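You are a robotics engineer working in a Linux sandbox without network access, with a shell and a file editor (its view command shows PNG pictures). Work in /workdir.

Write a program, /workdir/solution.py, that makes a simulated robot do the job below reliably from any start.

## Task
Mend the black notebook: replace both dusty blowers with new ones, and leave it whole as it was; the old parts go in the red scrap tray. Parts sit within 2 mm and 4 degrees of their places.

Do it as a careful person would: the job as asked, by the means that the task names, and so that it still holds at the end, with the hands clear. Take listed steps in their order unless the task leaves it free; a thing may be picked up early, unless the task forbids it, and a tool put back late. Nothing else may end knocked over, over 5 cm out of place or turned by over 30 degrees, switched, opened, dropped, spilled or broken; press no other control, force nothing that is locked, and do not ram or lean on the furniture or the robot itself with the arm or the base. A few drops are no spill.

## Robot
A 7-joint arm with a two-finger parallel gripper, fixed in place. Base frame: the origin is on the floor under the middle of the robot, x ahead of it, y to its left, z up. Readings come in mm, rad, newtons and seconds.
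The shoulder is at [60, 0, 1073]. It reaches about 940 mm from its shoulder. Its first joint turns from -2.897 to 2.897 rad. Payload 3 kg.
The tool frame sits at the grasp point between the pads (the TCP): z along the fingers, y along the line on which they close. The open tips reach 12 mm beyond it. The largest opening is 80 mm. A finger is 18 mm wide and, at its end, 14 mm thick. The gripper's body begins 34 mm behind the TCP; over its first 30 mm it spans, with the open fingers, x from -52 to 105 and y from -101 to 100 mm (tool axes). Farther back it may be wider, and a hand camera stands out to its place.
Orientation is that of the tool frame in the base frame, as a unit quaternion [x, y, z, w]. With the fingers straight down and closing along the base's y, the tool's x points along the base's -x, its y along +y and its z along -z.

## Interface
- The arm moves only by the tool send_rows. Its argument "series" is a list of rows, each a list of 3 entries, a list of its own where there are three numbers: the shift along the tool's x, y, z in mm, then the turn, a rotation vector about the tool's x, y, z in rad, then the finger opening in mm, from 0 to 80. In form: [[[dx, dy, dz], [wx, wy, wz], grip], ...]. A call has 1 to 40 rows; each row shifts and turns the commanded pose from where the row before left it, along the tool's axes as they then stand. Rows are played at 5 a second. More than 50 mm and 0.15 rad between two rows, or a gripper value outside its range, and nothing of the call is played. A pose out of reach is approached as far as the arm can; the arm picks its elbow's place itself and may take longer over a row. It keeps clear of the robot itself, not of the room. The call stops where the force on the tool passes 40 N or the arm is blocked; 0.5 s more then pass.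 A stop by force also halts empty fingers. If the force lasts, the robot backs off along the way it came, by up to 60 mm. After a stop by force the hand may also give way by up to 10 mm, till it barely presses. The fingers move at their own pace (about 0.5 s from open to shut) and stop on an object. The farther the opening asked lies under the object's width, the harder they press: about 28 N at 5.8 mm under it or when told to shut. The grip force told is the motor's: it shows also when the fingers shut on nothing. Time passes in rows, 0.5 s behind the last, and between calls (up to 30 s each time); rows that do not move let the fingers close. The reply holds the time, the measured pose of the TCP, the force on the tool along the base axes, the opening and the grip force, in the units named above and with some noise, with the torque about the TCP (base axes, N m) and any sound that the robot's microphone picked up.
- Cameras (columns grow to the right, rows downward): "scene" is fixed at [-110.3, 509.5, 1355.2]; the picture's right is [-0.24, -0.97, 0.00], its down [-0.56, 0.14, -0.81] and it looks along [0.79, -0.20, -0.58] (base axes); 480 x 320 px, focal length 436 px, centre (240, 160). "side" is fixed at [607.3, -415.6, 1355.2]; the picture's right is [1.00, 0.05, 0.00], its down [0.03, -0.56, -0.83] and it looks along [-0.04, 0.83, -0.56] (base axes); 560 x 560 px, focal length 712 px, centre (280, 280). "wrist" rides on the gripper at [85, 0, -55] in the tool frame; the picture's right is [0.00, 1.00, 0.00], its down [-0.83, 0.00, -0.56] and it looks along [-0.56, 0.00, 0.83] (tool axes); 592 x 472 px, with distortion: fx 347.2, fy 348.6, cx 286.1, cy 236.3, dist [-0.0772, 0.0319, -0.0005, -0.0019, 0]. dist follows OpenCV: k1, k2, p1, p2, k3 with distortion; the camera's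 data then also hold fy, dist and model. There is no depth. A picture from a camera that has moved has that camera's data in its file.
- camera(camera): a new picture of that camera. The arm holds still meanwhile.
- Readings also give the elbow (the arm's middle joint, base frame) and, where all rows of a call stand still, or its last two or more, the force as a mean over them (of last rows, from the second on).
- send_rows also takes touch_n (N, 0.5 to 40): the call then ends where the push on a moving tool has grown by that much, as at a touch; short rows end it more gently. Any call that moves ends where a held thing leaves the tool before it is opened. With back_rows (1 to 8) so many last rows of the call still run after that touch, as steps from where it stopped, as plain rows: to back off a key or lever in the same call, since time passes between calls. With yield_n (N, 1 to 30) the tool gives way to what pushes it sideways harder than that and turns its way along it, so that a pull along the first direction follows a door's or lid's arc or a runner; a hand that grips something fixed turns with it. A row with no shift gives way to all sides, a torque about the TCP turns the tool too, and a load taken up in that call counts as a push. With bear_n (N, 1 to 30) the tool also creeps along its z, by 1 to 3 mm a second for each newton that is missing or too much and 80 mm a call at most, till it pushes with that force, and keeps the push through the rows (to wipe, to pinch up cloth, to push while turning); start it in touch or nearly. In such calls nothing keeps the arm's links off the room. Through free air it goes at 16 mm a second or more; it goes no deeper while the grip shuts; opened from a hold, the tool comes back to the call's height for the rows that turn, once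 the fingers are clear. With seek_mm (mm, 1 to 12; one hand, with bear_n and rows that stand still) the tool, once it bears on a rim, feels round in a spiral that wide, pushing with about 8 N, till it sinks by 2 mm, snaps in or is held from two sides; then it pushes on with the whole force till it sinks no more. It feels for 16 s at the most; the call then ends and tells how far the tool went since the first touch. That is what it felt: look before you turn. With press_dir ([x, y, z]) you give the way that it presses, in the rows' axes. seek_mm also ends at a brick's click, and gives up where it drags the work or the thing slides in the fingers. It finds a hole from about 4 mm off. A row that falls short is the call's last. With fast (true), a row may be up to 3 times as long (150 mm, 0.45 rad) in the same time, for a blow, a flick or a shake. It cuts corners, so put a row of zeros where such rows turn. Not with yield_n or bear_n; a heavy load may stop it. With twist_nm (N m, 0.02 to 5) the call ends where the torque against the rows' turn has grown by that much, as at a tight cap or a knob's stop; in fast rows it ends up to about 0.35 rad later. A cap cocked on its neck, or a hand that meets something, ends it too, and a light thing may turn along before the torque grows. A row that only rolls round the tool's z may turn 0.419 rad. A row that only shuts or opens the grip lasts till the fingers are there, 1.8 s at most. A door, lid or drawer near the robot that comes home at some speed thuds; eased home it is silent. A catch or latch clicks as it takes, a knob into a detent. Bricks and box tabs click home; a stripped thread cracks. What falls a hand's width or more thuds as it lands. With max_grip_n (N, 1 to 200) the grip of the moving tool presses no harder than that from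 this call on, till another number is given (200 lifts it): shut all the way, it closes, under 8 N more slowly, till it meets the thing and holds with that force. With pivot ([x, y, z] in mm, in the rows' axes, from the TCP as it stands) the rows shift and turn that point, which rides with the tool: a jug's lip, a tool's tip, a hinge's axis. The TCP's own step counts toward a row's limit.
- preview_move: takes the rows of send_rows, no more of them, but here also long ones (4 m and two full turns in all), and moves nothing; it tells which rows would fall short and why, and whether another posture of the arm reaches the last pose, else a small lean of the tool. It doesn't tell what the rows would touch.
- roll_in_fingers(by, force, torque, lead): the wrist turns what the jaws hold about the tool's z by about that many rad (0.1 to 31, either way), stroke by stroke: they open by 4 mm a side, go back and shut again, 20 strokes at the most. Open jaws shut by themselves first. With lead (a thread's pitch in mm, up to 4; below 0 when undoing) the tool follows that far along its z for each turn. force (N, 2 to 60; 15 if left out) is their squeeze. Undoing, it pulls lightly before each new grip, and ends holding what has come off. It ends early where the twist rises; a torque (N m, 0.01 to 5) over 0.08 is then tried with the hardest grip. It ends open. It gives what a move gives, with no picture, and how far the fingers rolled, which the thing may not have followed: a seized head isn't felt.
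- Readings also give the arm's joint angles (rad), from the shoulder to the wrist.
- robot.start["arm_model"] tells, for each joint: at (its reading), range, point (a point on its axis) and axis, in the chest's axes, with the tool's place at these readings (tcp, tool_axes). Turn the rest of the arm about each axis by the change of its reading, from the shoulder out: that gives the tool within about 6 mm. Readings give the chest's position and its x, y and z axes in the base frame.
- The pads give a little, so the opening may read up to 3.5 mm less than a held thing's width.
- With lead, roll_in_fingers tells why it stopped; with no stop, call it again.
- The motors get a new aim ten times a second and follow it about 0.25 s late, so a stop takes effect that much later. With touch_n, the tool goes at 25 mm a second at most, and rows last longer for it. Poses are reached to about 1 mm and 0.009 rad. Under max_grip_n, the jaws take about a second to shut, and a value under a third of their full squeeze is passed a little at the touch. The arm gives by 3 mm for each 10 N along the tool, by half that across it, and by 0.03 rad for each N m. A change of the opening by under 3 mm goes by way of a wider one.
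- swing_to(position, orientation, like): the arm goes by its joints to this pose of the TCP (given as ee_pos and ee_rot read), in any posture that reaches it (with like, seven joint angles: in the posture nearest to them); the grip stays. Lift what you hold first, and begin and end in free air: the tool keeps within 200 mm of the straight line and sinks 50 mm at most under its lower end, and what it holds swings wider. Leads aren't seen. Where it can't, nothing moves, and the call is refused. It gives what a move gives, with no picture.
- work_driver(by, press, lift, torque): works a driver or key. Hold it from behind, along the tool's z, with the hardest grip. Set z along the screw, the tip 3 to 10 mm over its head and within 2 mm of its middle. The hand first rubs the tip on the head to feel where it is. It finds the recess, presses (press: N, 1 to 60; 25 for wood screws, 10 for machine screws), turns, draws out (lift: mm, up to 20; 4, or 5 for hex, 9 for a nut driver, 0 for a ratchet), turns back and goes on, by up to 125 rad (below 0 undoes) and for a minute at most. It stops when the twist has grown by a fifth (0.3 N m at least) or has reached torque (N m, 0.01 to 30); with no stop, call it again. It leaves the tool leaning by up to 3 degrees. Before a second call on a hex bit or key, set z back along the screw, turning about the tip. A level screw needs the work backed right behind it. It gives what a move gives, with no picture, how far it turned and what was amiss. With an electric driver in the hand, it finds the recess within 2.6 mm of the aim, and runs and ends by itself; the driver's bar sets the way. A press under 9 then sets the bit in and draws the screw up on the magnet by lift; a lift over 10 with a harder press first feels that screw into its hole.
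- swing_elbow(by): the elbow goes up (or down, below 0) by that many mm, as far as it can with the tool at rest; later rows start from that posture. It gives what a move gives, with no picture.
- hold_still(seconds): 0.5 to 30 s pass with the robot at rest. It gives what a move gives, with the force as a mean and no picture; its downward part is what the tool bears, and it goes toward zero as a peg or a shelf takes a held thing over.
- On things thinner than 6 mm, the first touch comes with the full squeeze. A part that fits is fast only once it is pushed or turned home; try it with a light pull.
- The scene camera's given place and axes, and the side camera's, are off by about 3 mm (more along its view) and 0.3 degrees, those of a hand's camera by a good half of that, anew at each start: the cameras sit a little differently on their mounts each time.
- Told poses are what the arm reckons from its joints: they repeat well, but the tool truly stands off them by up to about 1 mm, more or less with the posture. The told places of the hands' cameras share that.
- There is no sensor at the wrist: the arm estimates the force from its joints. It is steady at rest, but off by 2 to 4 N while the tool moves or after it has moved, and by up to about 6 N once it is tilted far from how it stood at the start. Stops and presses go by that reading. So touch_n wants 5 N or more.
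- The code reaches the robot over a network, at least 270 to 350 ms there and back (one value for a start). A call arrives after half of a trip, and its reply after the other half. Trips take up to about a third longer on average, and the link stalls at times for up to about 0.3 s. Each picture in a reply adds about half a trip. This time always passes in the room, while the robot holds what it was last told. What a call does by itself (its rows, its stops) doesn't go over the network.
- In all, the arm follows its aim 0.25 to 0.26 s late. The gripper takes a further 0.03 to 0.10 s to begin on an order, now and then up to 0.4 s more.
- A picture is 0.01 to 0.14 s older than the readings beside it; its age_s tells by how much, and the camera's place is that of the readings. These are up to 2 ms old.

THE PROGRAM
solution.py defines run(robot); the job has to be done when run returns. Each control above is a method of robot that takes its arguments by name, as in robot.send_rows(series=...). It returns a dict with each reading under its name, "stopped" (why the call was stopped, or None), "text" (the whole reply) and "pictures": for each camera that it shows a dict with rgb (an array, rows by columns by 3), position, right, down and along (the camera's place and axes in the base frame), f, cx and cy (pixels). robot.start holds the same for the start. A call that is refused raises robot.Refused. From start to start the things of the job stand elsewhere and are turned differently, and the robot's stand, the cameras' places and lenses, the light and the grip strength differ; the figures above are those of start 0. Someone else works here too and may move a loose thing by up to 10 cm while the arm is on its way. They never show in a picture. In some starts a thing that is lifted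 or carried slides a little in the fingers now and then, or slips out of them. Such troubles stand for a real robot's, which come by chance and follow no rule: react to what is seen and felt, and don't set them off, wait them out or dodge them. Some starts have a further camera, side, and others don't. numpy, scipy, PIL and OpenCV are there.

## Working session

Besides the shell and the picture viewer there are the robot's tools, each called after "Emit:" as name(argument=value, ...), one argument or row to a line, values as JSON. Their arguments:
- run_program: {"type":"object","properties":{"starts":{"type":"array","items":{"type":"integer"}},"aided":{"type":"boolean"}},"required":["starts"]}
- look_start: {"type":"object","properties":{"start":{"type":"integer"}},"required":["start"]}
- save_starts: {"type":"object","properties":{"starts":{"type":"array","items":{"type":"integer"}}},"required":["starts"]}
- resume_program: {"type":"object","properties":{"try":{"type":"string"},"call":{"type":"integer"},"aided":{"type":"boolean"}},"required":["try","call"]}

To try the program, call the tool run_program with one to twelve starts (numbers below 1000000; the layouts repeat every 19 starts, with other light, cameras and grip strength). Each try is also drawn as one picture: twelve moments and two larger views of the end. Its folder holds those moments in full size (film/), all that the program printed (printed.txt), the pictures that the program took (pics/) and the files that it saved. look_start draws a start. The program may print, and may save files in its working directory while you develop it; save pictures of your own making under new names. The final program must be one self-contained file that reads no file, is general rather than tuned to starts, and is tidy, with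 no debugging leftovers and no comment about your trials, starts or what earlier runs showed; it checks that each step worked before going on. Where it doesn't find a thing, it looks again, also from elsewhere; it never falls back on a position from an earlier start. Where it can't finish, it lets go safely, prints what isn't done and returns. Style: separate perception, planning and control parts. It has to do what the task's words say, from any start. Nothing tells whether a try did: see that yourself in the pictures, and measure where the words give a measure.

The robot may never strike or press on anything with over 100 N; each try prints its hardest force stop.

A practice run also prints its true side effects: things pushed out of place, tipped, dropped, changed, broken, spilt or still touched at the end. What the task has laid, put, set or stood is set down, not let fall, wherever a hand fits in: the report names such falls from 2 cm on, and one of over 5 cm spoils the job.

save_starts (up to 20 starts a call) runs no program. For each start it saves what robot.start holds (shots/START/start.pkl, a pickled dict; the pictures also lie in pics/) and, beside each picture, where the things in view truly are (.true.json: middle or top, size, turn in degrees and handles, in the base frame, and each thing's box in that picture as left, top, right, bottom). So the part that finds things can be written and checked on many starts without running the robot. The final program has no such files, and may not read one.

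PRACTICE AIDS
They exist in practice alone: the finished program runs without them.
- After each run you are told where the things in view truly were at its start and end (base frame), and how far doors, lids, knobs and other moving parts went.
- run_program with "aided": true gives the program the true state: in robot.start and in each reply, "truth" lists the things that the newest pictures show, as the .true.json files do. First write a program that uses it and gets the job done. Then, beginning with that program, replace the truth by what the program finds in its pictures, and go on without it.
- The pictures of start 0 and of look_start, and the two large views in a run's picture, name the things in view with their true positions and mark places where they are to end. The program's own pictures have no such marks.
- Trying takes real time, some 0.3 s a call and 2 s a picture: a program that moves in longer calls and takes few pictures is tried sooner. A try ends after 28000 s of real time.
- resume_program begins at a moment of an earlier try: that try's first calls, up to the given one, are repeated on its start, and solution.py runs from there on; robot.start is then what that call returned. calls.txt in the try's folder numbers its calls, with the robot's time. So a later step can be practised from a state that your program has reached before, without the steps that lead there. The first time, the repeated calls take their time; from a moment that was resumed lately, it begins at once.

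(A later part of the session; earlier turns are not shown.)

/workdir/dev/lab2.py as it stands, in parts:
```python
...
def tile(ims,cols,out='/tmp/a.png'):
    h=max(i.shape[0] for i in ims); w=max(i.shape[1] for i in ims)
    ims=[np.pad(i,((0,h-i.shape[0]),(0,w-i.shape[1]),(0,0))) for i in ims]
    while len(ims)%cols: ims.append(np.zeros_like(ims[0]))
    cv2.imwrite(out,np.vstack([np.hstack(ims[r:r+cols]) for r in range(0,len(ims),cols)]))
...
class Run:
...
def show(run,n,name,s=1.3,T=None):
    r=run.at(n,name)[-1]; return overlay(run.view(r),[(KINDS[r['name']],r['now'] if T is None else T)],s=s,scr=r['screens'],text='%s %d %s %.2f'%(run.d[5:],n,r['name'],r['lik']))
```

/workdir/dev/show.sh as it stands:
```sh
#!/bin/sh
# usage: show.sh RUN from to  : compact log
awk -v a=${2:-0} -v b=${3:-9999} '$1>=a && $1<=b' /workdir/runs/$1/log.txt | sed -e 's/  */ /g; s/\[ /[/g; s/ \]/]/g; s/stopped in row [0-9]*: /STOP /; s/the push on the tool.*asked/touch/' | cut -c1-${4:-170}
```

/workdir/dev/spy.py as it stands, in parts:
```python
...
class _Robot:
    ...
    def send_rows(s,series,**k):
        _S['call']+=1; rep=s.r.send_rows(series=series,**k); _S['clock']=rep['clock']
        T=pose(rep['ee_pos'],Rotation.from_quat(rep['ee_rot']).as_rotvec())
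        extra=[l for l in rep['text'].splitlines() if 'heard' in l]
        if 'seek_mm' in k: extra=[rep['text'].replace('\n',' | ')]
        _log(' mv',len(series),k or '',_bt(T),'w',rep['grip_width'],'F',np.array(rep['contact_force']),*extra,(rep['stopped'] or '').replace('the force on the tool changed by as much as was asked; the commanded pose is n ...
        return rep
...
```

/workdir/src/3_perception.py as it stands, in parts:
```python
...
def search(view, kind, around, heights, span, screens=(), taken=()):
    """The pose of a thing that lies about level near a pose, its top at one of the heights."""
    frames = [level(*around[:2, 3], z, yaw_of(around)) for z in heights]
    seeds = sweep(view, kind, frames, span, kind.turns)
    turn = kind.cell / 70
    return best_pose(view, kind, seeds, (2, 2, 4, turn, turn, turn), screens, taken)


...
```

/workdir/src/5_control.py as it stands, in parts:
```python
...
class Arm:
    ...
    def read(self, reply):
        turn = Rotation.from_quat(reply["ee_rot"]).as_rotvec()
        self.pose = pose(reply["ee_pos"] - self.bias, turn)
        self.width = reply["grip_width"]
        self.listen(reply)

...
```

```bash
cd /workdir && cat > dev/v1.py <<'E'
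from lab2 import *
r=Run('016_start22')
a=[show(r,49,'cover',1.1),show(r,51,'cover',1.1)]
f=sorted(glob.glob('runs/016_start22/film/*'))
b=[cv2.resize(cv2.imread(f[k]),(651,519)) for k in (3,6)]
tile(a+b,2)
E
python3 dev/v1.py; cat runs/016_start22/printed.txt | cut -c1-900; dev/show.sh 015_start12 105 122
```

```text
setbacks ['37 dropped cover', '51 the cover was not where it had been', '93 dropped heat pipe', '119 the dusty blower was not where it had been', '133 dropped dusty blower', '167 dropped dusty blower', '198 a part slipped out of the fingers', '235 dropped new blower', '272 dropped heat pipe', '319 dropped cover']
105 mv 3 {'max_grip_n': 200} [240.9 59.7 -5.7 -0. 0.2] w 53.1 F [1.6 0.8 -0.2] 
106 mv 4 [240.8 59.6 2.5 -0. 0.2] w 53.1 F [1.9 -0.2 -1.] 
107 SEE new blower 0.86 [240. 59.3 -2.9 0.1 0.5] d [0. -0. 0.3 14.8 -0.9 0.8] dust 0.32
108 mv 25 [-97.1 42. 8.3 -0. 0.5] w 52.9 F [1.6 -0.7 -0.3] 
109 SEE new blower 0.87 [-98.4 41.9 -2.9 0.2 1.5] d [-0.1 0. -6.1 -2.5 -32.4 1.7] dust 0.42
109 SEE notebook 0.80 [0.2 0.3 0.6 0. 0.] d [0.2 0.3 0.5 0. 0. 0.4] 
110 mv 1 [-96.9 42.1 13.4 -0. 1.3] w 52.9 F [0.6 -0.5 -0.5] 
111 mv 3 {'max_grip_n': 12} [-97.1 42.2 14.3 -0.4 1.4] w 53.4 F [1.3 -0.9 -1.] 
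112 SEE new blower 0.89 [-98. 41.8 2.8 -0.2 0.3] d [0. 0. -0. 2.1 0. -2.4] dust 0.37
112 SEE notebook 0.81 [0.2 0.1 0.4 -0. 0.] d [-0. -0.2 -0.2 0. 0. -0.5] 
113 mv 8 {'touch_n': 7} [-96.9 42.5 4.1 0.2 2.] w 53.4 F [1.5 -0.1 -0.4] heard: snap STOP the force on the tool changed by as much as was asked; the commanded pos
114 mv 3 {'max_grip_n': 10} [-96.9 42.5 4.1 0.2 2.] w 53.4 F [1.5 -0.7 -1.4] 
115 mv 3 {'max_grip_n': 3} [-96. 42.7 6. -0.4 1.8] w 43.5 F [2.5 -0.7 0.3] STOP the held thing left the tool; the commanded pose is now the measured one
115 SETBACK a part slipped out of the fingers
115 PLAN new blower lack 0.0 cost 0.08 from [-98. 42.2 -1.8 0.3 0.3] to [-97.8 42.1 -0.5 -0. 0.] 0.0s
115 PLAN new blower lack 0.0 cost 0.08 from [-98. 42.2 -1.8 0.3 0.3] to [-97.8 42.1 -0.5 -0. 0.] 0.0s
116 mv 1 [-96.3 43.2 37.9 -0.4 1.6] w 25.3 F [1.8 -1.3 0.4] 
117 mv 3 [-98.4 42.2 63.1 0.5 0.3] w 60.9 F [1.7 0.5 -0.4] 
118 SEE new blower 0.89 [-98.1 42.3 -6.2 0.7 1.] d [-0.1 0.2 1. -17. 0.2 6.1] dust 0.25
119 mv 5 {'touch_n': 12} [-97.9 43. 23.5 0.5 0.3] w 60.9 F [1.4 -1.1 2.8] 
120 SEE new blower 0.90 [-98. 42.1 -6.1 0.3 0.4] d [0.2 -0.3 0. 13. 1.1 -6.6] dust 0.26
121 mv 6 {'touch_n': 7} [-97.7 42.8 -1.6 0.4 0.3] w 60.9 F [1.5 -1.2 1.1] 
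122 mv 3 {'max_grip_n': 200} [-97.7 42.6 -1.4 0.4 0.3] w 53.2 F [1.6 -1. 1.1] 
```

View /tmp/a.png

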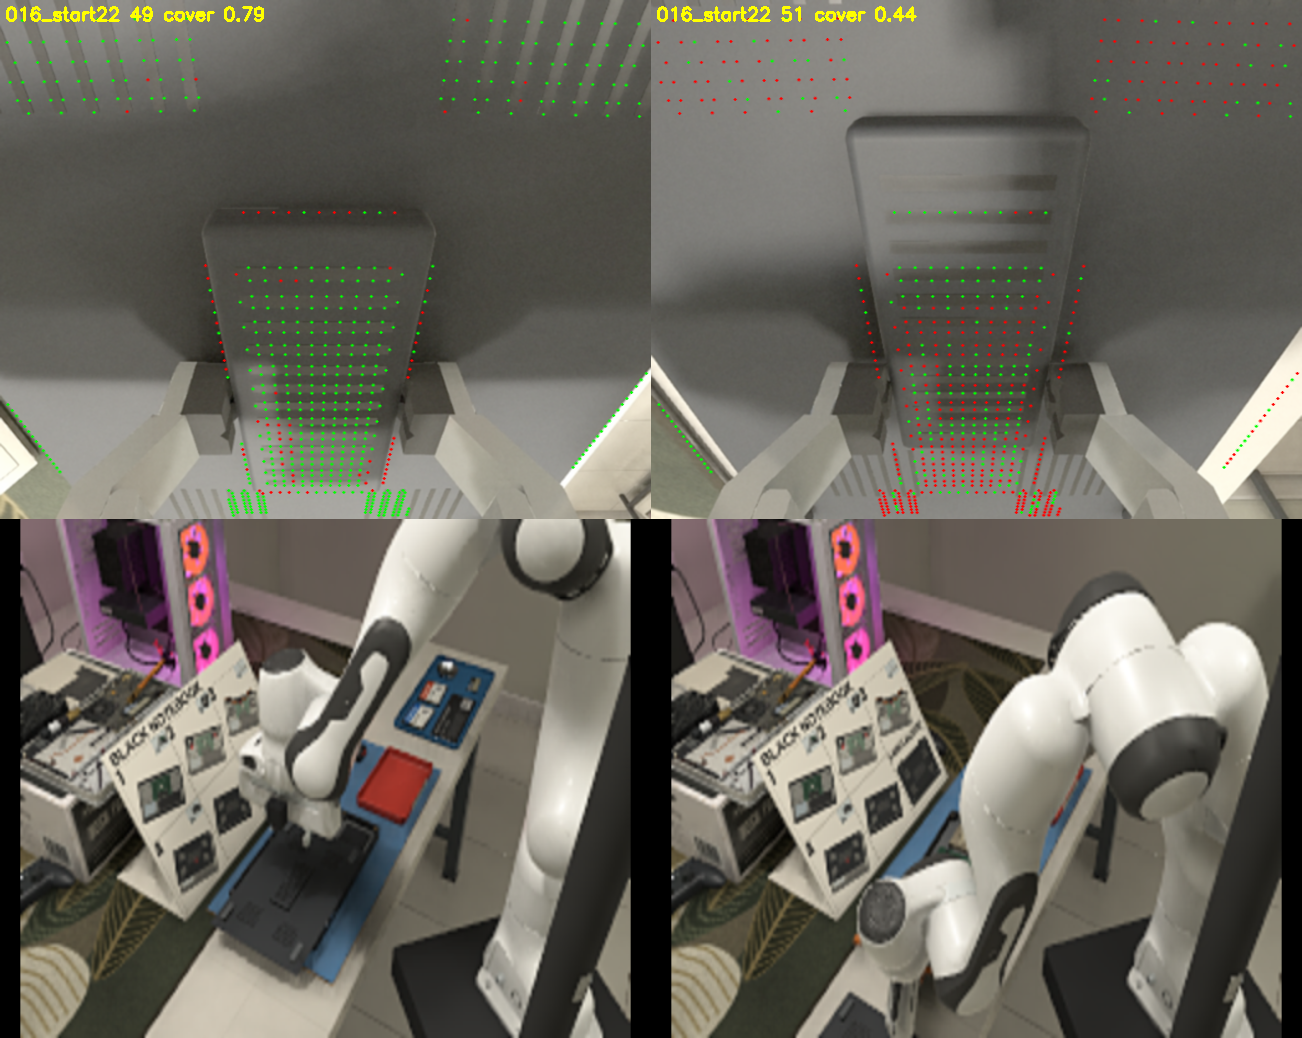

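```bash
cd /workdir && cat > dev/slides.py <<'E'
import glob,re,sys
import numpy as np
for f in sorted(glob.glob('runs/%s*/log.txt'%sys.argv[1])):
    L=open(f).read().splitlines()
    for i,l in enumerate(L):
        m=re.search(r'SEE (cover|heat pipe|dusty blower|new blower).* d \[(.*?)\]',l)
        if m and i and ' mv ' in L[i-1]:
            w=float(re.search(r' w ([\d.]+)',L[i-1]).group(1)); d=np.array(m.group(2).split(),float)
            held=abs(w-{'cover':44,'heat pipe':34}.get(m.group(1),53.5))<2.5
            if held and (np.abs(d[:3]).max()>1.8 or np.abs(d[3:]).max()>45): print(f[5:-8],re.sub(' +',' ',l)[:130],'|',re.sub(' +',' ',L[i-1])[:12])
E
python3 dev/slides.py 01
```

```text
011_start0  52 SEE heat pipe 0.73 [-244.2 -39.7 -11.7 -89.5 0.5] d [ 0.1 -0. -2.8 -9.9 -0.6 2.8]  |  51 mv 20 [-
014_start1 147 SEE new blower 0.90 [340.6 60.4 -2. -0.1 2.1] d [ 0.1 -0.2 0.6 45.8 -2.4 -3.5] dust 0.21 | 146 mv 4 [33
014_start10 241 SEE new blower 0.88 [53.3 38.4 1. 6.7 3.5] d [ -0.1 -0.1 0.1 9.2 -54.4 1.3] dust 0.43 | 240 mv 4 [54
014_start16  55 SEE heat pipe 0.79 [-244.3 -40.4 -9.6 -89.7 0.7] d [-0. 0. -2.4 -8.3 -0.5 0.2]  |  54 mv 20 [-
015_start12 109 SEE new blower 0.87 [-98.4 41.9 -2.9 0.2 1.5] d [ -0.1 0. -6.1 -2.5 -32.4 1.7] dust 0.42 | 108 mv 25 [-
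016_start20  69 SEE heat pipe 0.88 [-0.3 41.7 -2.2 0.4 0.1] d [ 0.2 -0. -6.8 -1.9 0.6 6.4]  |  68 mv 4 [-0
016_start25 134 SEE dusty blower 0.84 [307.6 -66.5 -4.7 -0.2 0.5] d [-0. 2. -0.1 -2.9 0. 2.4] dust 0.93 | 133 mv 4 [30
016_start25 152 SEE new blower 0.85 [235. 60.7 -2.2 0.5 2.8] d [-0.7 1.6 1.2 54.1 0.9 5.5] dust 0.42 | 151 mv 4 [23
```

```bash
cd /workdir && dev/show.sh 016_start27 18 100 150 | grep -v "max_grip"; cat runs/017_start27/printed.txt | cut -c1-250 | head -30; cat solution.py | head -40
```

```text
 18 mv 12 {'touch_n': 6} [0.1 -0.3 9.5 -0.4 0.] w 50.9 F [-0.9 0.3 1.5] STOP the force on the tool changed by as much as was asked; the commanded po
 19 SEE cover 0.73 [-0.3 -0.4 -0.1 -0. 0.1] d [0.1 -0.1 0.1 -0.1 0.4 -0.1] 
 20 mv 3 [0.3 0. 29.6 -0.4 0.2] w 51.0 F [-0.3 0. -1.4] 
 20 MOUNT dz 1.94 [-1. -0.5 2.2 0.4 0.6 0.5] bias [-0.4 -0.5 -0.3]
 20 STEP survey t=38
 21 mv 1 [0.4 -0.4 36.3 -0.4 0.2] w 51.0 F [-0.2 0.9 -0.5] 
 22 mv 13 [-378.9 -100. 231. -89.9 0.2] w 80.0 F [0.2 0.5 -0.6] 
 23 NOTFOUND scrap tray 2.6s
 23 NOTFOUND new blower 3.2s
 23 NOTFOUND new blower 3.2s
 24 mv 17 [301.7 -98.8 230.5 -89.9 0.2] w 80.0 F [-1.4 0.3 -0.5] 
 25 FOUND scrap tray 0.97 [290.7 -75.3 -3.3 -0. 0.] 2.9s
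 25 FOUND new blower 0.92 [341. 60.8 -11.6 -0.4 1.1] 3.5s
 25 FOUND new blower 0.92 [240.8 60.3 -11. -0.5 1.] 3.0s
 25 STEP lay_cover_aside t=57
 25 PLAN cover lack 0.0 cost 0.27 from [0. 0. 13.3 -0. 0.] to [-440. -40. -25.7 -0. 0.] 0.0s
 26 mv 13 [1.3 -0.2 117.4 0.1 0.2] w 51.0 F [-0.9 -0.3 -0.1] 
 27 SEE cover 0.79 [0. -0. 0.1 -0. 0.2] d [0. -0. 0.1 1.6 -2.5 -0.7] 
 28 mv 9 {'touch_n': 12} [1.3 -0.8 37.7 -0. 0.] w 51.0 F [-0.9 0. 0.1] 
 29 SEE cover 0.77 [-0.5 -0.2 -0.1 0. 0.1] d [-0.5 -0.1 -0.3 0.1 1. 1.1] 
 30 mv 6 {'touch_n': 7} [0.5 -0.7 13. -0. 0.] w 51.0 F [-1.2 -0.7 1.] 
 32 mv 4 [0.5 -0.7 21.2 -0. 0.] w 43.6 F [-1.4 -0.7 -3.7] heard: pop 
 33 SEE cover 0.75 [-0.4 0.1 7.7 0. 0.1] d [-0.1 -0.1 -0.1 -1.8 2. -0.8] 
 34 mv 16 [-218.9 -20.5 22.8 -0. 0.] w 43.6 F [-0.4 -1.7 -2.] 
 35 mv 2 [-247.1 -23.6 22.9 -0. 0.2] w 49.6 F [-0.5 -1.2 0.3] 
 35 DROP cover [-248.1 -23.1 9.6 -0. 0.1]
 36 mv 1 [-247.5 -23.7 35.1 0. 0.] w 49.6 F [-0.4 0.7 -0.8] 
 37 SETBACK dropped cover
 39 mv 4 [-247.9 -23.6 75.1 0. 0.] w 0.0 F [-0.1 -0.1 -0.7] 
 40 mv 13 [-246.6 -36.5 140.7 -89.8 0.1] w 80.0 F [-0.5 0.7 -1.5] 
 41 FOUND cover 0.85 [-216.8 -19.7 -11. 0.2 11.3] 10.7s
 41 PLAN cover lack 0.0 cost 0.56 from [-219.4 -19.7 2.1 0.2 11.3] to [-290. -30. -25.7 -90. 0.] 0.0s
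 42 mv 14 [-218.1 -20. 107.1 0.6 11.1] w 51.0 F [-0.8 1.3 0.7] 
 43 SEE cover 0.80 [-217.1 -19.6 -11.4 0.1 11.4] d [-0.4 0. -0.4 -0.9 -2.4 -1.6] 
 44 mv 9 {'touch_n': 12} [-219.1 -20.1 25.5 -0. 11.5] w 51.0 F [0. -0.3 1.6] 
 45 SEE cover 0.75 [-217. -20.2 -11.6 0.2 11.4] d [0.1 -0.5 -0.2 -0.5 1.2 1.3] 
 46 mv 6 {'touch_n': 7} [-219.4 -20.5 1.3 0.4 11.5] w 51.0 F [-0.4 0. 1.1] 
 48 mv 4 [-219.5 -20.8 9.8 0.4 11.5] w 43.6 F [-0.6 0.4 -2.1] 
 49 SEE cover 0.74 [-217.1 -20. -3.2 0.2 11.3] d [-0.4 0.1 0.1 -1.2 0.5 3.3] 
 50 mv 16 [-289.6 -29.7 -1.6 -89.7 0.3] w 43.6 F [-0.2 0.2 -1.1] 
 51 SEE cover 0.79 [-290.2 -29.9 -14.6 -89.9 0.1] d [0. -0. 0. 0.3 -1. -0.5] 
 52 mv 1 [-289.5 -30.1 -1.5 -89.7 0.3] w 43.6 F [-0.1 -0.5 -1.4] 
 53 mv 13 {'touch_n': 6} [-289.6 -30.2 -24.1 -89.6 0.3] w 43.6 F [-1.2 -0.4 0.4] STOP the force on the tool changed by as much as was asked; the comma
 57 mv 3 [-289.3 -30.6 -4.1 -89.6 0.1] w 51.0 F [-0.7 -0.3 -1.] 
 58 mv 2 [-289.5 -30. 80.8 -89.7 0.] w 51.0 F [-0.1 0. -1.2] 
 59 SEE cover 0.84 [-289.8 -29.7 -36.6 -89.8 0.9] d [-0. 0.3 0.6 -0.1 7.9 -0.7] 
 59 STEP look_inside t=140
 60 mv 8 [-0. -30.1 174.1 -90. 0.4] w 80.0 F [-0.8 0.8 -0.1] 
 61 FOUND notebook 0.78 [0.2 0.5 1.1 0. 0.] 7.0s
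 61 STEP lay_pipe_aside t=144
 61 PLAN heat pipe lack 0.0 cost 0.33 from [0.2 42.5 1.1 0. 0.] to [-550. -54.1 -24.8 -0. 0.] 0.0s
 62 mv 13 [0.9 41.3 90.2 0.1 0.3] w 40.9 F [-2.1 -0.9 0.1] 
 63 SEE heat pipe 0.90 [-0. 42.5 -2.7 -0. 0.2] d [-0.3 -0. -0. 1.8 -2. -0.6] 
 64 mv 7 {'touch_n': 12} [0.6 42.2 25.2 -0. 0.3] w 40.9 F [0.8 0.3 1.3] 
 65 SEE heat pipe 0.86 [-0.1 42.2 -2.6 -0. 0.2] d [-0.1 -0.3 0. 0.9 0.2 0.4] 
 66 mv 6 {'touch_n': 7} [0.7 41.6 0.8 -0. 0.3] w 40.9 F [-1.1 -0.1 0.7] 
 68 mv 4 [0.9 41.4 8.8 -0. 0.3] w 33.6 F [-0.6 -0.3 -2.1] heard: pop 
 69 SEE heat pipe 0.86 [-0. 41.9 4.9 0. 0.1] d [0.1 -0. -0. -2.5 4. 0.9] 
 70 mv 40 [-495.9 -43.9 -4.3 -0.2 0.4] w 33.6 F [-0.3 -1.4 -1.6] 
 70 SETBACK the arm fell short
 72 mv 9 {'touch_n': 6} [-494.4 -43.8 -21.4 -0.2 0.2] w 33.6 F [-0.2 -0.5 -0.7] STOP the force on the tool changed by as much as was asked; the comman
 76 mv 3 [-494.4 -43.9 -1.3 -0.2 0.5] w 40.9 F [-0.8 0.3 -1.5] 
 77 mv 1 [-494.5 -43.6 18.7 -0.2 0.5] w 40.9 F [-1.5 0.3 -1.7] 
 78 mv 13 [-494.8 -49.7 125.2 -89.9 0.2] w 80.0 F [0.2 0.2 -1.1] 
 79 FOUND heat pipe 0.94 [-495.4 -44.6 -28.2 -0.1 6.6] 3.4s
 79 PLAN heat pipe lack 0.0 cost 0.16 from [-495.5 -45. -24.6 -0.1 6.6] to [-550. -54.1 -24.8 -0. 0.] 0.0s
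 80 mv 13 [-494.6 -47.4 115.9 -76.6 1.] w 40.9 F [-0.6 0. 0.] 
 80 SETBACK the arm fell short
 80 PLAN heat pipe lack 0.0 cost 0.57 from [-487.3 -45.1 -23.6 1. 11.1] to [-541.8 -54.1 -23.9 -0. 10.] 0.0s
 81 mv 12 [-485.9 -45. 66.6 1.3 11.1] w 40.9 F [-0.4 0.3 -0.9] 
 82 SEE heat pipe 0.85 [-495.3 -44.7 -28.4 -0.1 6.8] d [0.1 -0.2 -0.2 1.5 -5.2 1.3] 
 83 mv 7 {'touch_n': 12} [-486.6 -45.6 0.2 1.3 11.] w 40.9 F [-0.7 0.8 -0.2] 
 84 SEE heat pipe 0.78 [-495.5 -44.7 -28.5 -0.1 6.6] d [-0.2 0. -0.1 -2.5 3.8 -0.] 
 85 mv 6 {'touch_n': 7} [-486.6 -45.4 -23.9 1.3 11.] w 40.9 F [-0.5 1.3 1.] 
 87 mv 4 [-486.3 -45.2 -16.1 1.3 11.] w 33.8 F [-0.4 0.2 -3.1] 
 88 SEE heat pipe 0.79 [-496. -44.3 -21.1 0.1 6.2] d [-0.7 0.1 -0.4 -7.2 3.5 2.6] 
 89 mv 5 [-526.8 -52.2 -3. 0. 9.7] w 33.8 F [-0.4 -0.8 -2.6] 
 90 SEE heat pipe 0.82 [-536.4 -51.5 -8.3 -0.2 1.2] d [0.1 -0. 0. -0.5 -0.3 0.6] 
 91 mv 1 [-527.7 -52.9 -3.4 0. 9.7] w 33.8 F [-0.3 -0.5 -2.1] 
 92 mv 11 {'touch_n': 6} [-524.8 -52.2 -20. 0. 10.] w 33.8 F [0.2 0.2 -1.8] 
 92 SETBACK the arm fell short
 94 mv 6 {'touch_n': 6} [-525.1 -52.5 -23.8 0.1 10.2] w 33.8 F [-0.7 0.5 -0.1] STOP the force on the tool changed by as much as was asked; the command
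 98 mv 3 [-525.1 -52.2 -3.7 -0. 9.9] w 40.9 F [-0.7 0. -1.6] 
 99 mv 1 [-525.3 -52.5 16.6 -0. 9.9] w 40.9 F [0.6 0.8 -2.] 
100 mv 14 [-525.8 -53. 36.6 -16. 8.3] w 80.0 F [-0.4 -0.4 -1.5] 
100 SETBACK the arm fell short
[2.217, -0.51, -2.459, 2.513, -0.967, 0.384, -0.944] [227.9, -136.2, 1318.0] [488.0, -29.8, 770.7]
Traceback (most recent call last):
  File "solution.py", line 5, in run
    print([(j['range']) for j in s['arm_model']['joints']] if 'arm_model' in s else s.keys())
                                 ~~~~~~~~~~~~~~^^^^^^^^^^
KeyError: 'joints'
import numpy as np
def run(robot):
    s=robot.start
    print(s['joint angles'],s['elbow'],s['ee_pos'])
    print([(j['range']) for j in s['arm_model']['joints']] if 'arm_model' in s else s.keys())
    print(s['text'][:600])
```

```bash
cd /workdir && cat > solution.py <<'E'
import numpy as np
def run(robot):
    def p(tag,r): print(tag,np.round(r['joint angles'],2),np.round(r['elbow']),r['ee_pos'],r['clock'],r['stopped'],r['grip_width'])
    s=robot.start; p('start',s)
    r=robot.send_rows(series=[[[0,0,-40],[0,0,0],0]]*5); p('up',r)
    r=robot.swing_elbow(by=100); p('elbow',r); print(r['text'][:500])
    q=r['joint angles']
    try:
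        r=robot.swing_to(position=r['ee_pos'],orientation=r['ee_rot'],like=[q[0]+q[2],q[1]*np.cos(q[2]),0,q[3],0,q[5],q[6]]); p('swing',r); print(r['text'][:500])
    except robot.Refused as e: print('refused',e)
    r=robot.swing_elbow(by=100); p('elbow',r); print(r['text'][:300])
    r=robot.swing_elbow(by=-30); p('elbow-',r); print(r['text'][:300])
    r=robot.swing_elbow(by=100); p('elbow',r); print(r['text'][:300])
E
```

```text
(no output)
```

Emit:
resume_program(
  try="016_start27",
  call=68,
)

```text
start 27: the program ran to its end; ended at 176 s after 6 calls; force stops 0; side effects: nb pipe is still touched; picture: runs/018_start27/film.png
truly, at the start (base frame, mm): new blower middle [505.0, -270.0, 744.0], turned -90.0 degrees; new blower middle [505.0, -370.0, 744.0], turned -90.0 degrees; bottom cover middle [445.0, -30.0, 765.0], turned -90.0 degrees; scrap top [370.0, -320.0, 738.0], turned -90.0 degrees; red scrap tray middle [370.0, -320.0, 746.0], turned -90.0 degrees; blue work board middle [435.0, -145.0, 729.0], turned -90.0 degrees; black notebook middle [448.0, -30.0, 748.0], turned -90.0 degrees; computer mouse middle [704.0, -309.0, 741.0], turned -94.0 degrees
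truly, at the end (base frame, mm): new blower middle [505.0, -270.0, 744.0], turned -90.0 degrees; new blower middle [505.0, -370.0, 744.0], turned -90.0 degrees; heat pipe middle [502.0, -30.0, 960.0], turned -90.0 degrees; bottom cover middle [415.0, 259.0, 728.0], turned -180.0 degrees; dusty blower middle [487.0, 68.0, 750.0], turned -90.0 degrees; dusty blower middle [487.0, -128.0, 750.0], turned -90.0 degrees; scrap top [370.0, -320.0, 738.0], turned -90.0 degrees; black notebook middle [448.0, -30.0, 748.0], turned -90.0 degrees; blue work board middle [435.0, -145.0, 729.0], turned -90.0 degrees; notebook leaflet middle [721.0, -37.0, 857.0], turned -90.0 degrees; red scrap tray middle [370.0, -320.0, 746.0], turned -90.0 degrees; computer mouse middle [704.0, -309.0, 741.0], turned -94.0 degrees; memory module middle [915.0, -44.0, 916.0], turned -89.0 degrees; laptop lid middle [915.0, 28.0, 899.0], turned to -0.0 degrees (shut 0.0, open 130.0)
truly, parts that move: laptop lid turns from 0 (shut) to 130 (open) degrees: -0 at the start, -0 to -0 on the way, -0 at the end
start [ 2.22 -0.51 -2.46  2.51 -0.97  0.38 -0.94] [ 228. -136. 1318.] [488.0, -29.8, 770.7] 164.8 None 33.6
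up [ 0.99 -0.41 -1.08  2.56 -0.49  0.85 -1.28] [  72. -115. 1378.] [487.9, -30.6, 970.9] 167.2 None 33.6
elbow [ 0.7  -0.28 -0.78  2.58 -0.28  0.79 -1.43] [  73.  -65. 1393.] [488.1, -29.7, 970.8] 168.6 None 33.6
clock: 168.6
ee_pos: [488.1, -29.7, 970.8]
ee_rot: [0.708, -0.706, 0.0, 0.001]
contact_force: [-0.6, -0.4, -0.5]
moment: [0.1, -0.2, 0.09]
grip_width: 33.6
gripper_force: 35.3
joint angles: [0.703, -0.283, -0.784, 2.576, -0.283, 0.789, -1.431]
elbow: [73.0, -65.1, 1392.9]
out of reach, approached as far as the arm can: row 1
chest position: [-0.0, 0.2, 1073.0]
chest axes: [[1.0, 0.0, 0.0], [0.0, 1.0, 0.0], [0.0, 0.0, 1.0]]
swing [ 0.11 -0.21 -0.18  2.59 -0.06  0.76 -1.59] [  76.  -13. 1399.] [488.1, -29.5, 971.0] 170.7 None 33.6
clock: 170.7
ee_pos: [488.1, -29.5, 971.0]
ee_rot: [0.708, -0.707, 0.003, 0.002]
contact_force: [0.0, -1.2, -1.1]
moment: [0.34, -0.14, 0.23]
grip_width: 33.6
gripper_force: 35.1
joint angles: [0.11, -0.208, -0.18, 2.587, -0.063, 0.759, -1.593]
elbow: [75.8, -12.9, 1399.0]
chest position: [-0.0, 0.2, 1073.0]
chest axes: [[1.0, 0.0, 0.0], [0.0, 1.0, 0.0], [0.0, 0.0, 1.0]]
elbow [ 0.11 -0.21 -0.18  2.59 -0.06  0.76 -1.59] [  75.  -13. 1399.] [488.2, -29.4, 971.1] 171.8 None 33.6
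clock: 171.8
ee_pos: [488.2, -29.4, 971.1]
ee_rot: [0.708, -0.707, 0.003, 0.002]
contact_force: [0.1, -1.0, -0.8]
moment: [0.27, -0.08, 0.31]
grip_width: 33.6
gripper_force: 34.6
joint angles: [0.112, -0.209, -0.182, 2.587, -0.063, 0.761, -1.593]
elbow: [74.9, -13.0, 1398.9]
out of reach, approached
elbow- [ 1.05 -0.46 -1.13  2.55 -0.55  0.87 -1.24] [  72. -130. 1372.] [488.6, -29.8, 971.3] 174.1 None 33.6
clock: 174.1
ee_pos: [488.6, -29.8, 971.3]
ee_rot: [0.708, -0.707, -0.001, 0.001]
contact_force: [0.5, -0.6, -2.1]
moment: [0.05, 0.03, 0.13]
grip_width: 33.6
gripper_force: 35.2
joint angles: [1.054, -0.456, -1.134, 2.553, -0.546, 0.874, -1.236]
elbow: [72.1, -130.1, 1371.9]
chest position: [-0.0, 
elbow [ 0.44 -0.23 -0.52  2.58 -0.16  0.78 -1.52] [  75.  -38. 1397.] [488.4, -29.5, 970.9] 176.0 None 33.6
clock: 176.0
ee_pos: [488.4, -29.5, 970.9]
ee_rot: [0.708, -0.706, -0.002, 0.002]
contact_force: [-0.8, -1.1, -1.7]
moment: [0.27, -0.14, -0.01]
grip_width: 33.6
gripper_force: 34.7
joint angles: [0.442, -0.23, -0.518, 2.58, -0.164, 0.775, -1.52]
elbow: [75.1, -38.1, 1397.0]
out of reach, approached
```

```bash
cd /workdir && grep -n "DROP heat\|SETBACK" runs/016_start23/log.txt | cut -c1-140; n=$(grep "40 N\|passed\|force on the tool pass" runs/016_start23/log.txt | head -1 | awk '{print $1}'); echo $n; grep "PLAN heat" runs/016_start23/log.txt | cut -c1-160 | head -20
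```

```text
42: 36 SETBACK dropped cover
81: 70 DROP heat pipe [-122.7    2.    19.6  -45.1    0.1]
84: 72 SETBACK dropped heat pipe
123:106 SETBACK dropped dusty blower
163:140 SETBACK dropped dusty blower
206:176 SETBACK dropped new blower
259:215 SETBACK dropped new blower
300:250 DROP heat pipe [-176.7  -16.1   19.3  -64.8    2.5]
303:252 SETBACK dropped heat pipe
322:264 SETBACK the fingers do not hold the heat pipe
372:307 SETBACK dropped cover
264
 60 PLAN heat pipe lack 0.0 cost 0.47 from [-0.2 42.3 -0.  -0.   0. ] to [-244.1  -40.   -24.8  -90.     0. ] 0.0s
 76 PLAN heat pipe lack 0.0 cost 0.72 from [-104.1   10.9    8.7  -36.7   15.6] to [-244.1  -31.8  -23.9  -90.    10. ] 0.0s
240 PLAN heat pipe lack 0.0 cost 0.53 from [-245.1  -39.5  -26.5  -90.     3.9] to [ 0.2 42.9  0.6  0.   0. ] 0.0s
256 PLAN heat pipe lack 12.4 cost 1.42 from [-203.5  -33.8  -13.7  -75.4   31.3] to [ 8.3 42.9  4.   0.  10. ] 0.2s
256 PLAN heat pipe lack 0.0 cost 0.47 from [-244.1  -40.   -24.8  -90.     0. ] to [ 0.2 42.9  0.6  0.   0. ] 0.0s
256 PLAN heat pipe lack 12.4 cost 1.17 from [-203.5  -33.8  -13.7  -75.4   31.3] to [-244.1  -48.2  -21.4  -90.    10. ] 0.4s
258 PLAN heat pipe lack 12.5 cost 1.41 from [-204.   -33.6  -14.2  -75.4   31. ] to [ 8.3 42.9  4.   0.  10. ] 0.2s
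258 PLAN heat pipe lack 0.0 cost 0.47 from [-244.1  -40.   -24.8  -90.     0. ] to [ 0.2 42.9  0.6  0.   0. ] 0.0s
258 PLAN heat pipe lack 12.5 cost 1.16 from [-204.   -33.6  -14.2  -75.4   31. ] to [-244.1  -48.2  -21.4  -90.    10. ] 0.4s
269 PLAN heat pipe lack 0.0 cost 1.13 from [-211.6  -28.2  -20.5  -77.4   15.8] to [ 0.2 42.9  3.1  0.   0. ] 0.0s
```

```bash
cd /workdir && dev/show.sh 016_start23 252 275 200 | grep -v PLAN; cat > dev/v1.py <<'E'
from lab2 import *
r=Run('016_start23')
a=[show(r,n,'pipe',1.1) for n in (256,258,260,269)]
tile(a,2)
E
python3 dev/v1.py
```

```text
252 mv 3 {'max_grip_n': 200} [-177.4 -16.4 34.9 -65.3 3.1] w 0.0 F [-1.4 0.2 -2.] 
252 SETBACK dropped heat pipe
253 mv 3 {'max_grip_n': 200} [-177.4 -16.4 34.9 -65.3 3.1] w 0.0 F [-1.7 0. -2.5] 
254 mv 4 [-178. -17.5 75.4 -65.1 3.] w 0.0 F [-1.8 1.2 -1.9] 
255 mv 4 [-177.5 -22.5 124.7 -90.3 0.5] w 79.5 F [-3.6 2. -0.4] 
256 FOUND heat pipe 0.83 [-201. -26.2 -20.9 -80.6 32.9] 6.8s
257 mv 7 [-203.7 -33.9 76.5 -75.2 31.6] w 40.5 F [0.4 0.4 0.9] 
258 SEE heat pipe 0.81 [-201.6 -26. -21.4 -80.6 32.5] d [-0.4 -0.7 -0.1 -6.3 -0.1 0.] 
259 mv 1 [-204.4 -33.2 75.4 -75.2 31.] w 40.5 F [-0.7 2.4 -1.5] 
260 SEE heat pipe 0.81 [-201.4 -25.8 -21.4 -80.6 32.6] d [-0.1 0.2 -0.1 2.2 0.4 -0.4] 
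261 mv 7 {'touch_n': 12} [-204.4 -34.1 9.6 -75.7 31.1] w 40.5 F [-1.4 1. -1.7] 
262 SEE heat pipe 0.85 [-201.4 -25.4 -21.5 -80.4 32.] d [-0.5 0. -0.1 -8.7 7.8 -0.4] 
263 mv 6 {'touch_n': 7} [-204.2 -33.2 -13.1 -75.2 30.7] w 40.5 F [-3.4 2. 0.2] 
264 mv 3 {'max_grip_n': 200} [-204.4 -32.8 -8.1 -75.4 30.5] w 0.0 F [-2. 2.5 0.4] STOP the force on the tool passed its limit at 40 N (the readings are from af
264 SETBACK the fingers do not hold the heat pipe
265 mv 3 {'max_grip_n': 200} [-204.5 -32.9 -8.1 -75.4 30.5] w 0.0 F [-1.1 2.6 1.1] 
266 mv 4 [-204.9 -33.2 31.3 -75.4 30.5] w 0.0 F [-2.7 1.3 -2.2] 
267 mv 1 [-205.1 -33.4 33.9 -75.4 30.5] w 0.0 F [-2.1 2.5 -1.] 
268 mv 7 [-202.3 -32.1 124.5 -90.3 0.4] w 79.8 F [-1.8 0.7 -3.1] 
269 FOUND heat pipe 0.92 [-209.9 -28.2 -26.5 -77.4 15.8] 2.7s
270 mv 4 [-212.4 -28.7 69.4 -77.4 15.8] w 40.8 F [-2. -1. -1.9] 
271 SEE heat pipe 0.87 [-210.1 -28. -26.1 -77.5 16.5] d [-0.1 -0. 0.4 11.7 -5.8 0.4] 
272 mv 7 {'touch_n': 12} [-212.5 -28.5 3.8 -77.6 16.4] w 40.8 F [0. 1.3 -4.4] 
273 SEE heat pipe 0.84 [-210. -28.2 -26.4 -77.4 16.] d [0.2 -0. -0.4 -7.5 6.4 -0.6] 
274 mv 6 {'touch_n': 7} [-211.5 -29. -20.1 -77.1 16.] w 40.8 F [-1.5 1.1 0.2] STOP the force on the tool changed by as much as was asked; the commanded pos
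275 mv 1 [-211.8 -28.8 -19. -77.1 16.] w 40.8 F [-1.8 -1. -0.9] 
```

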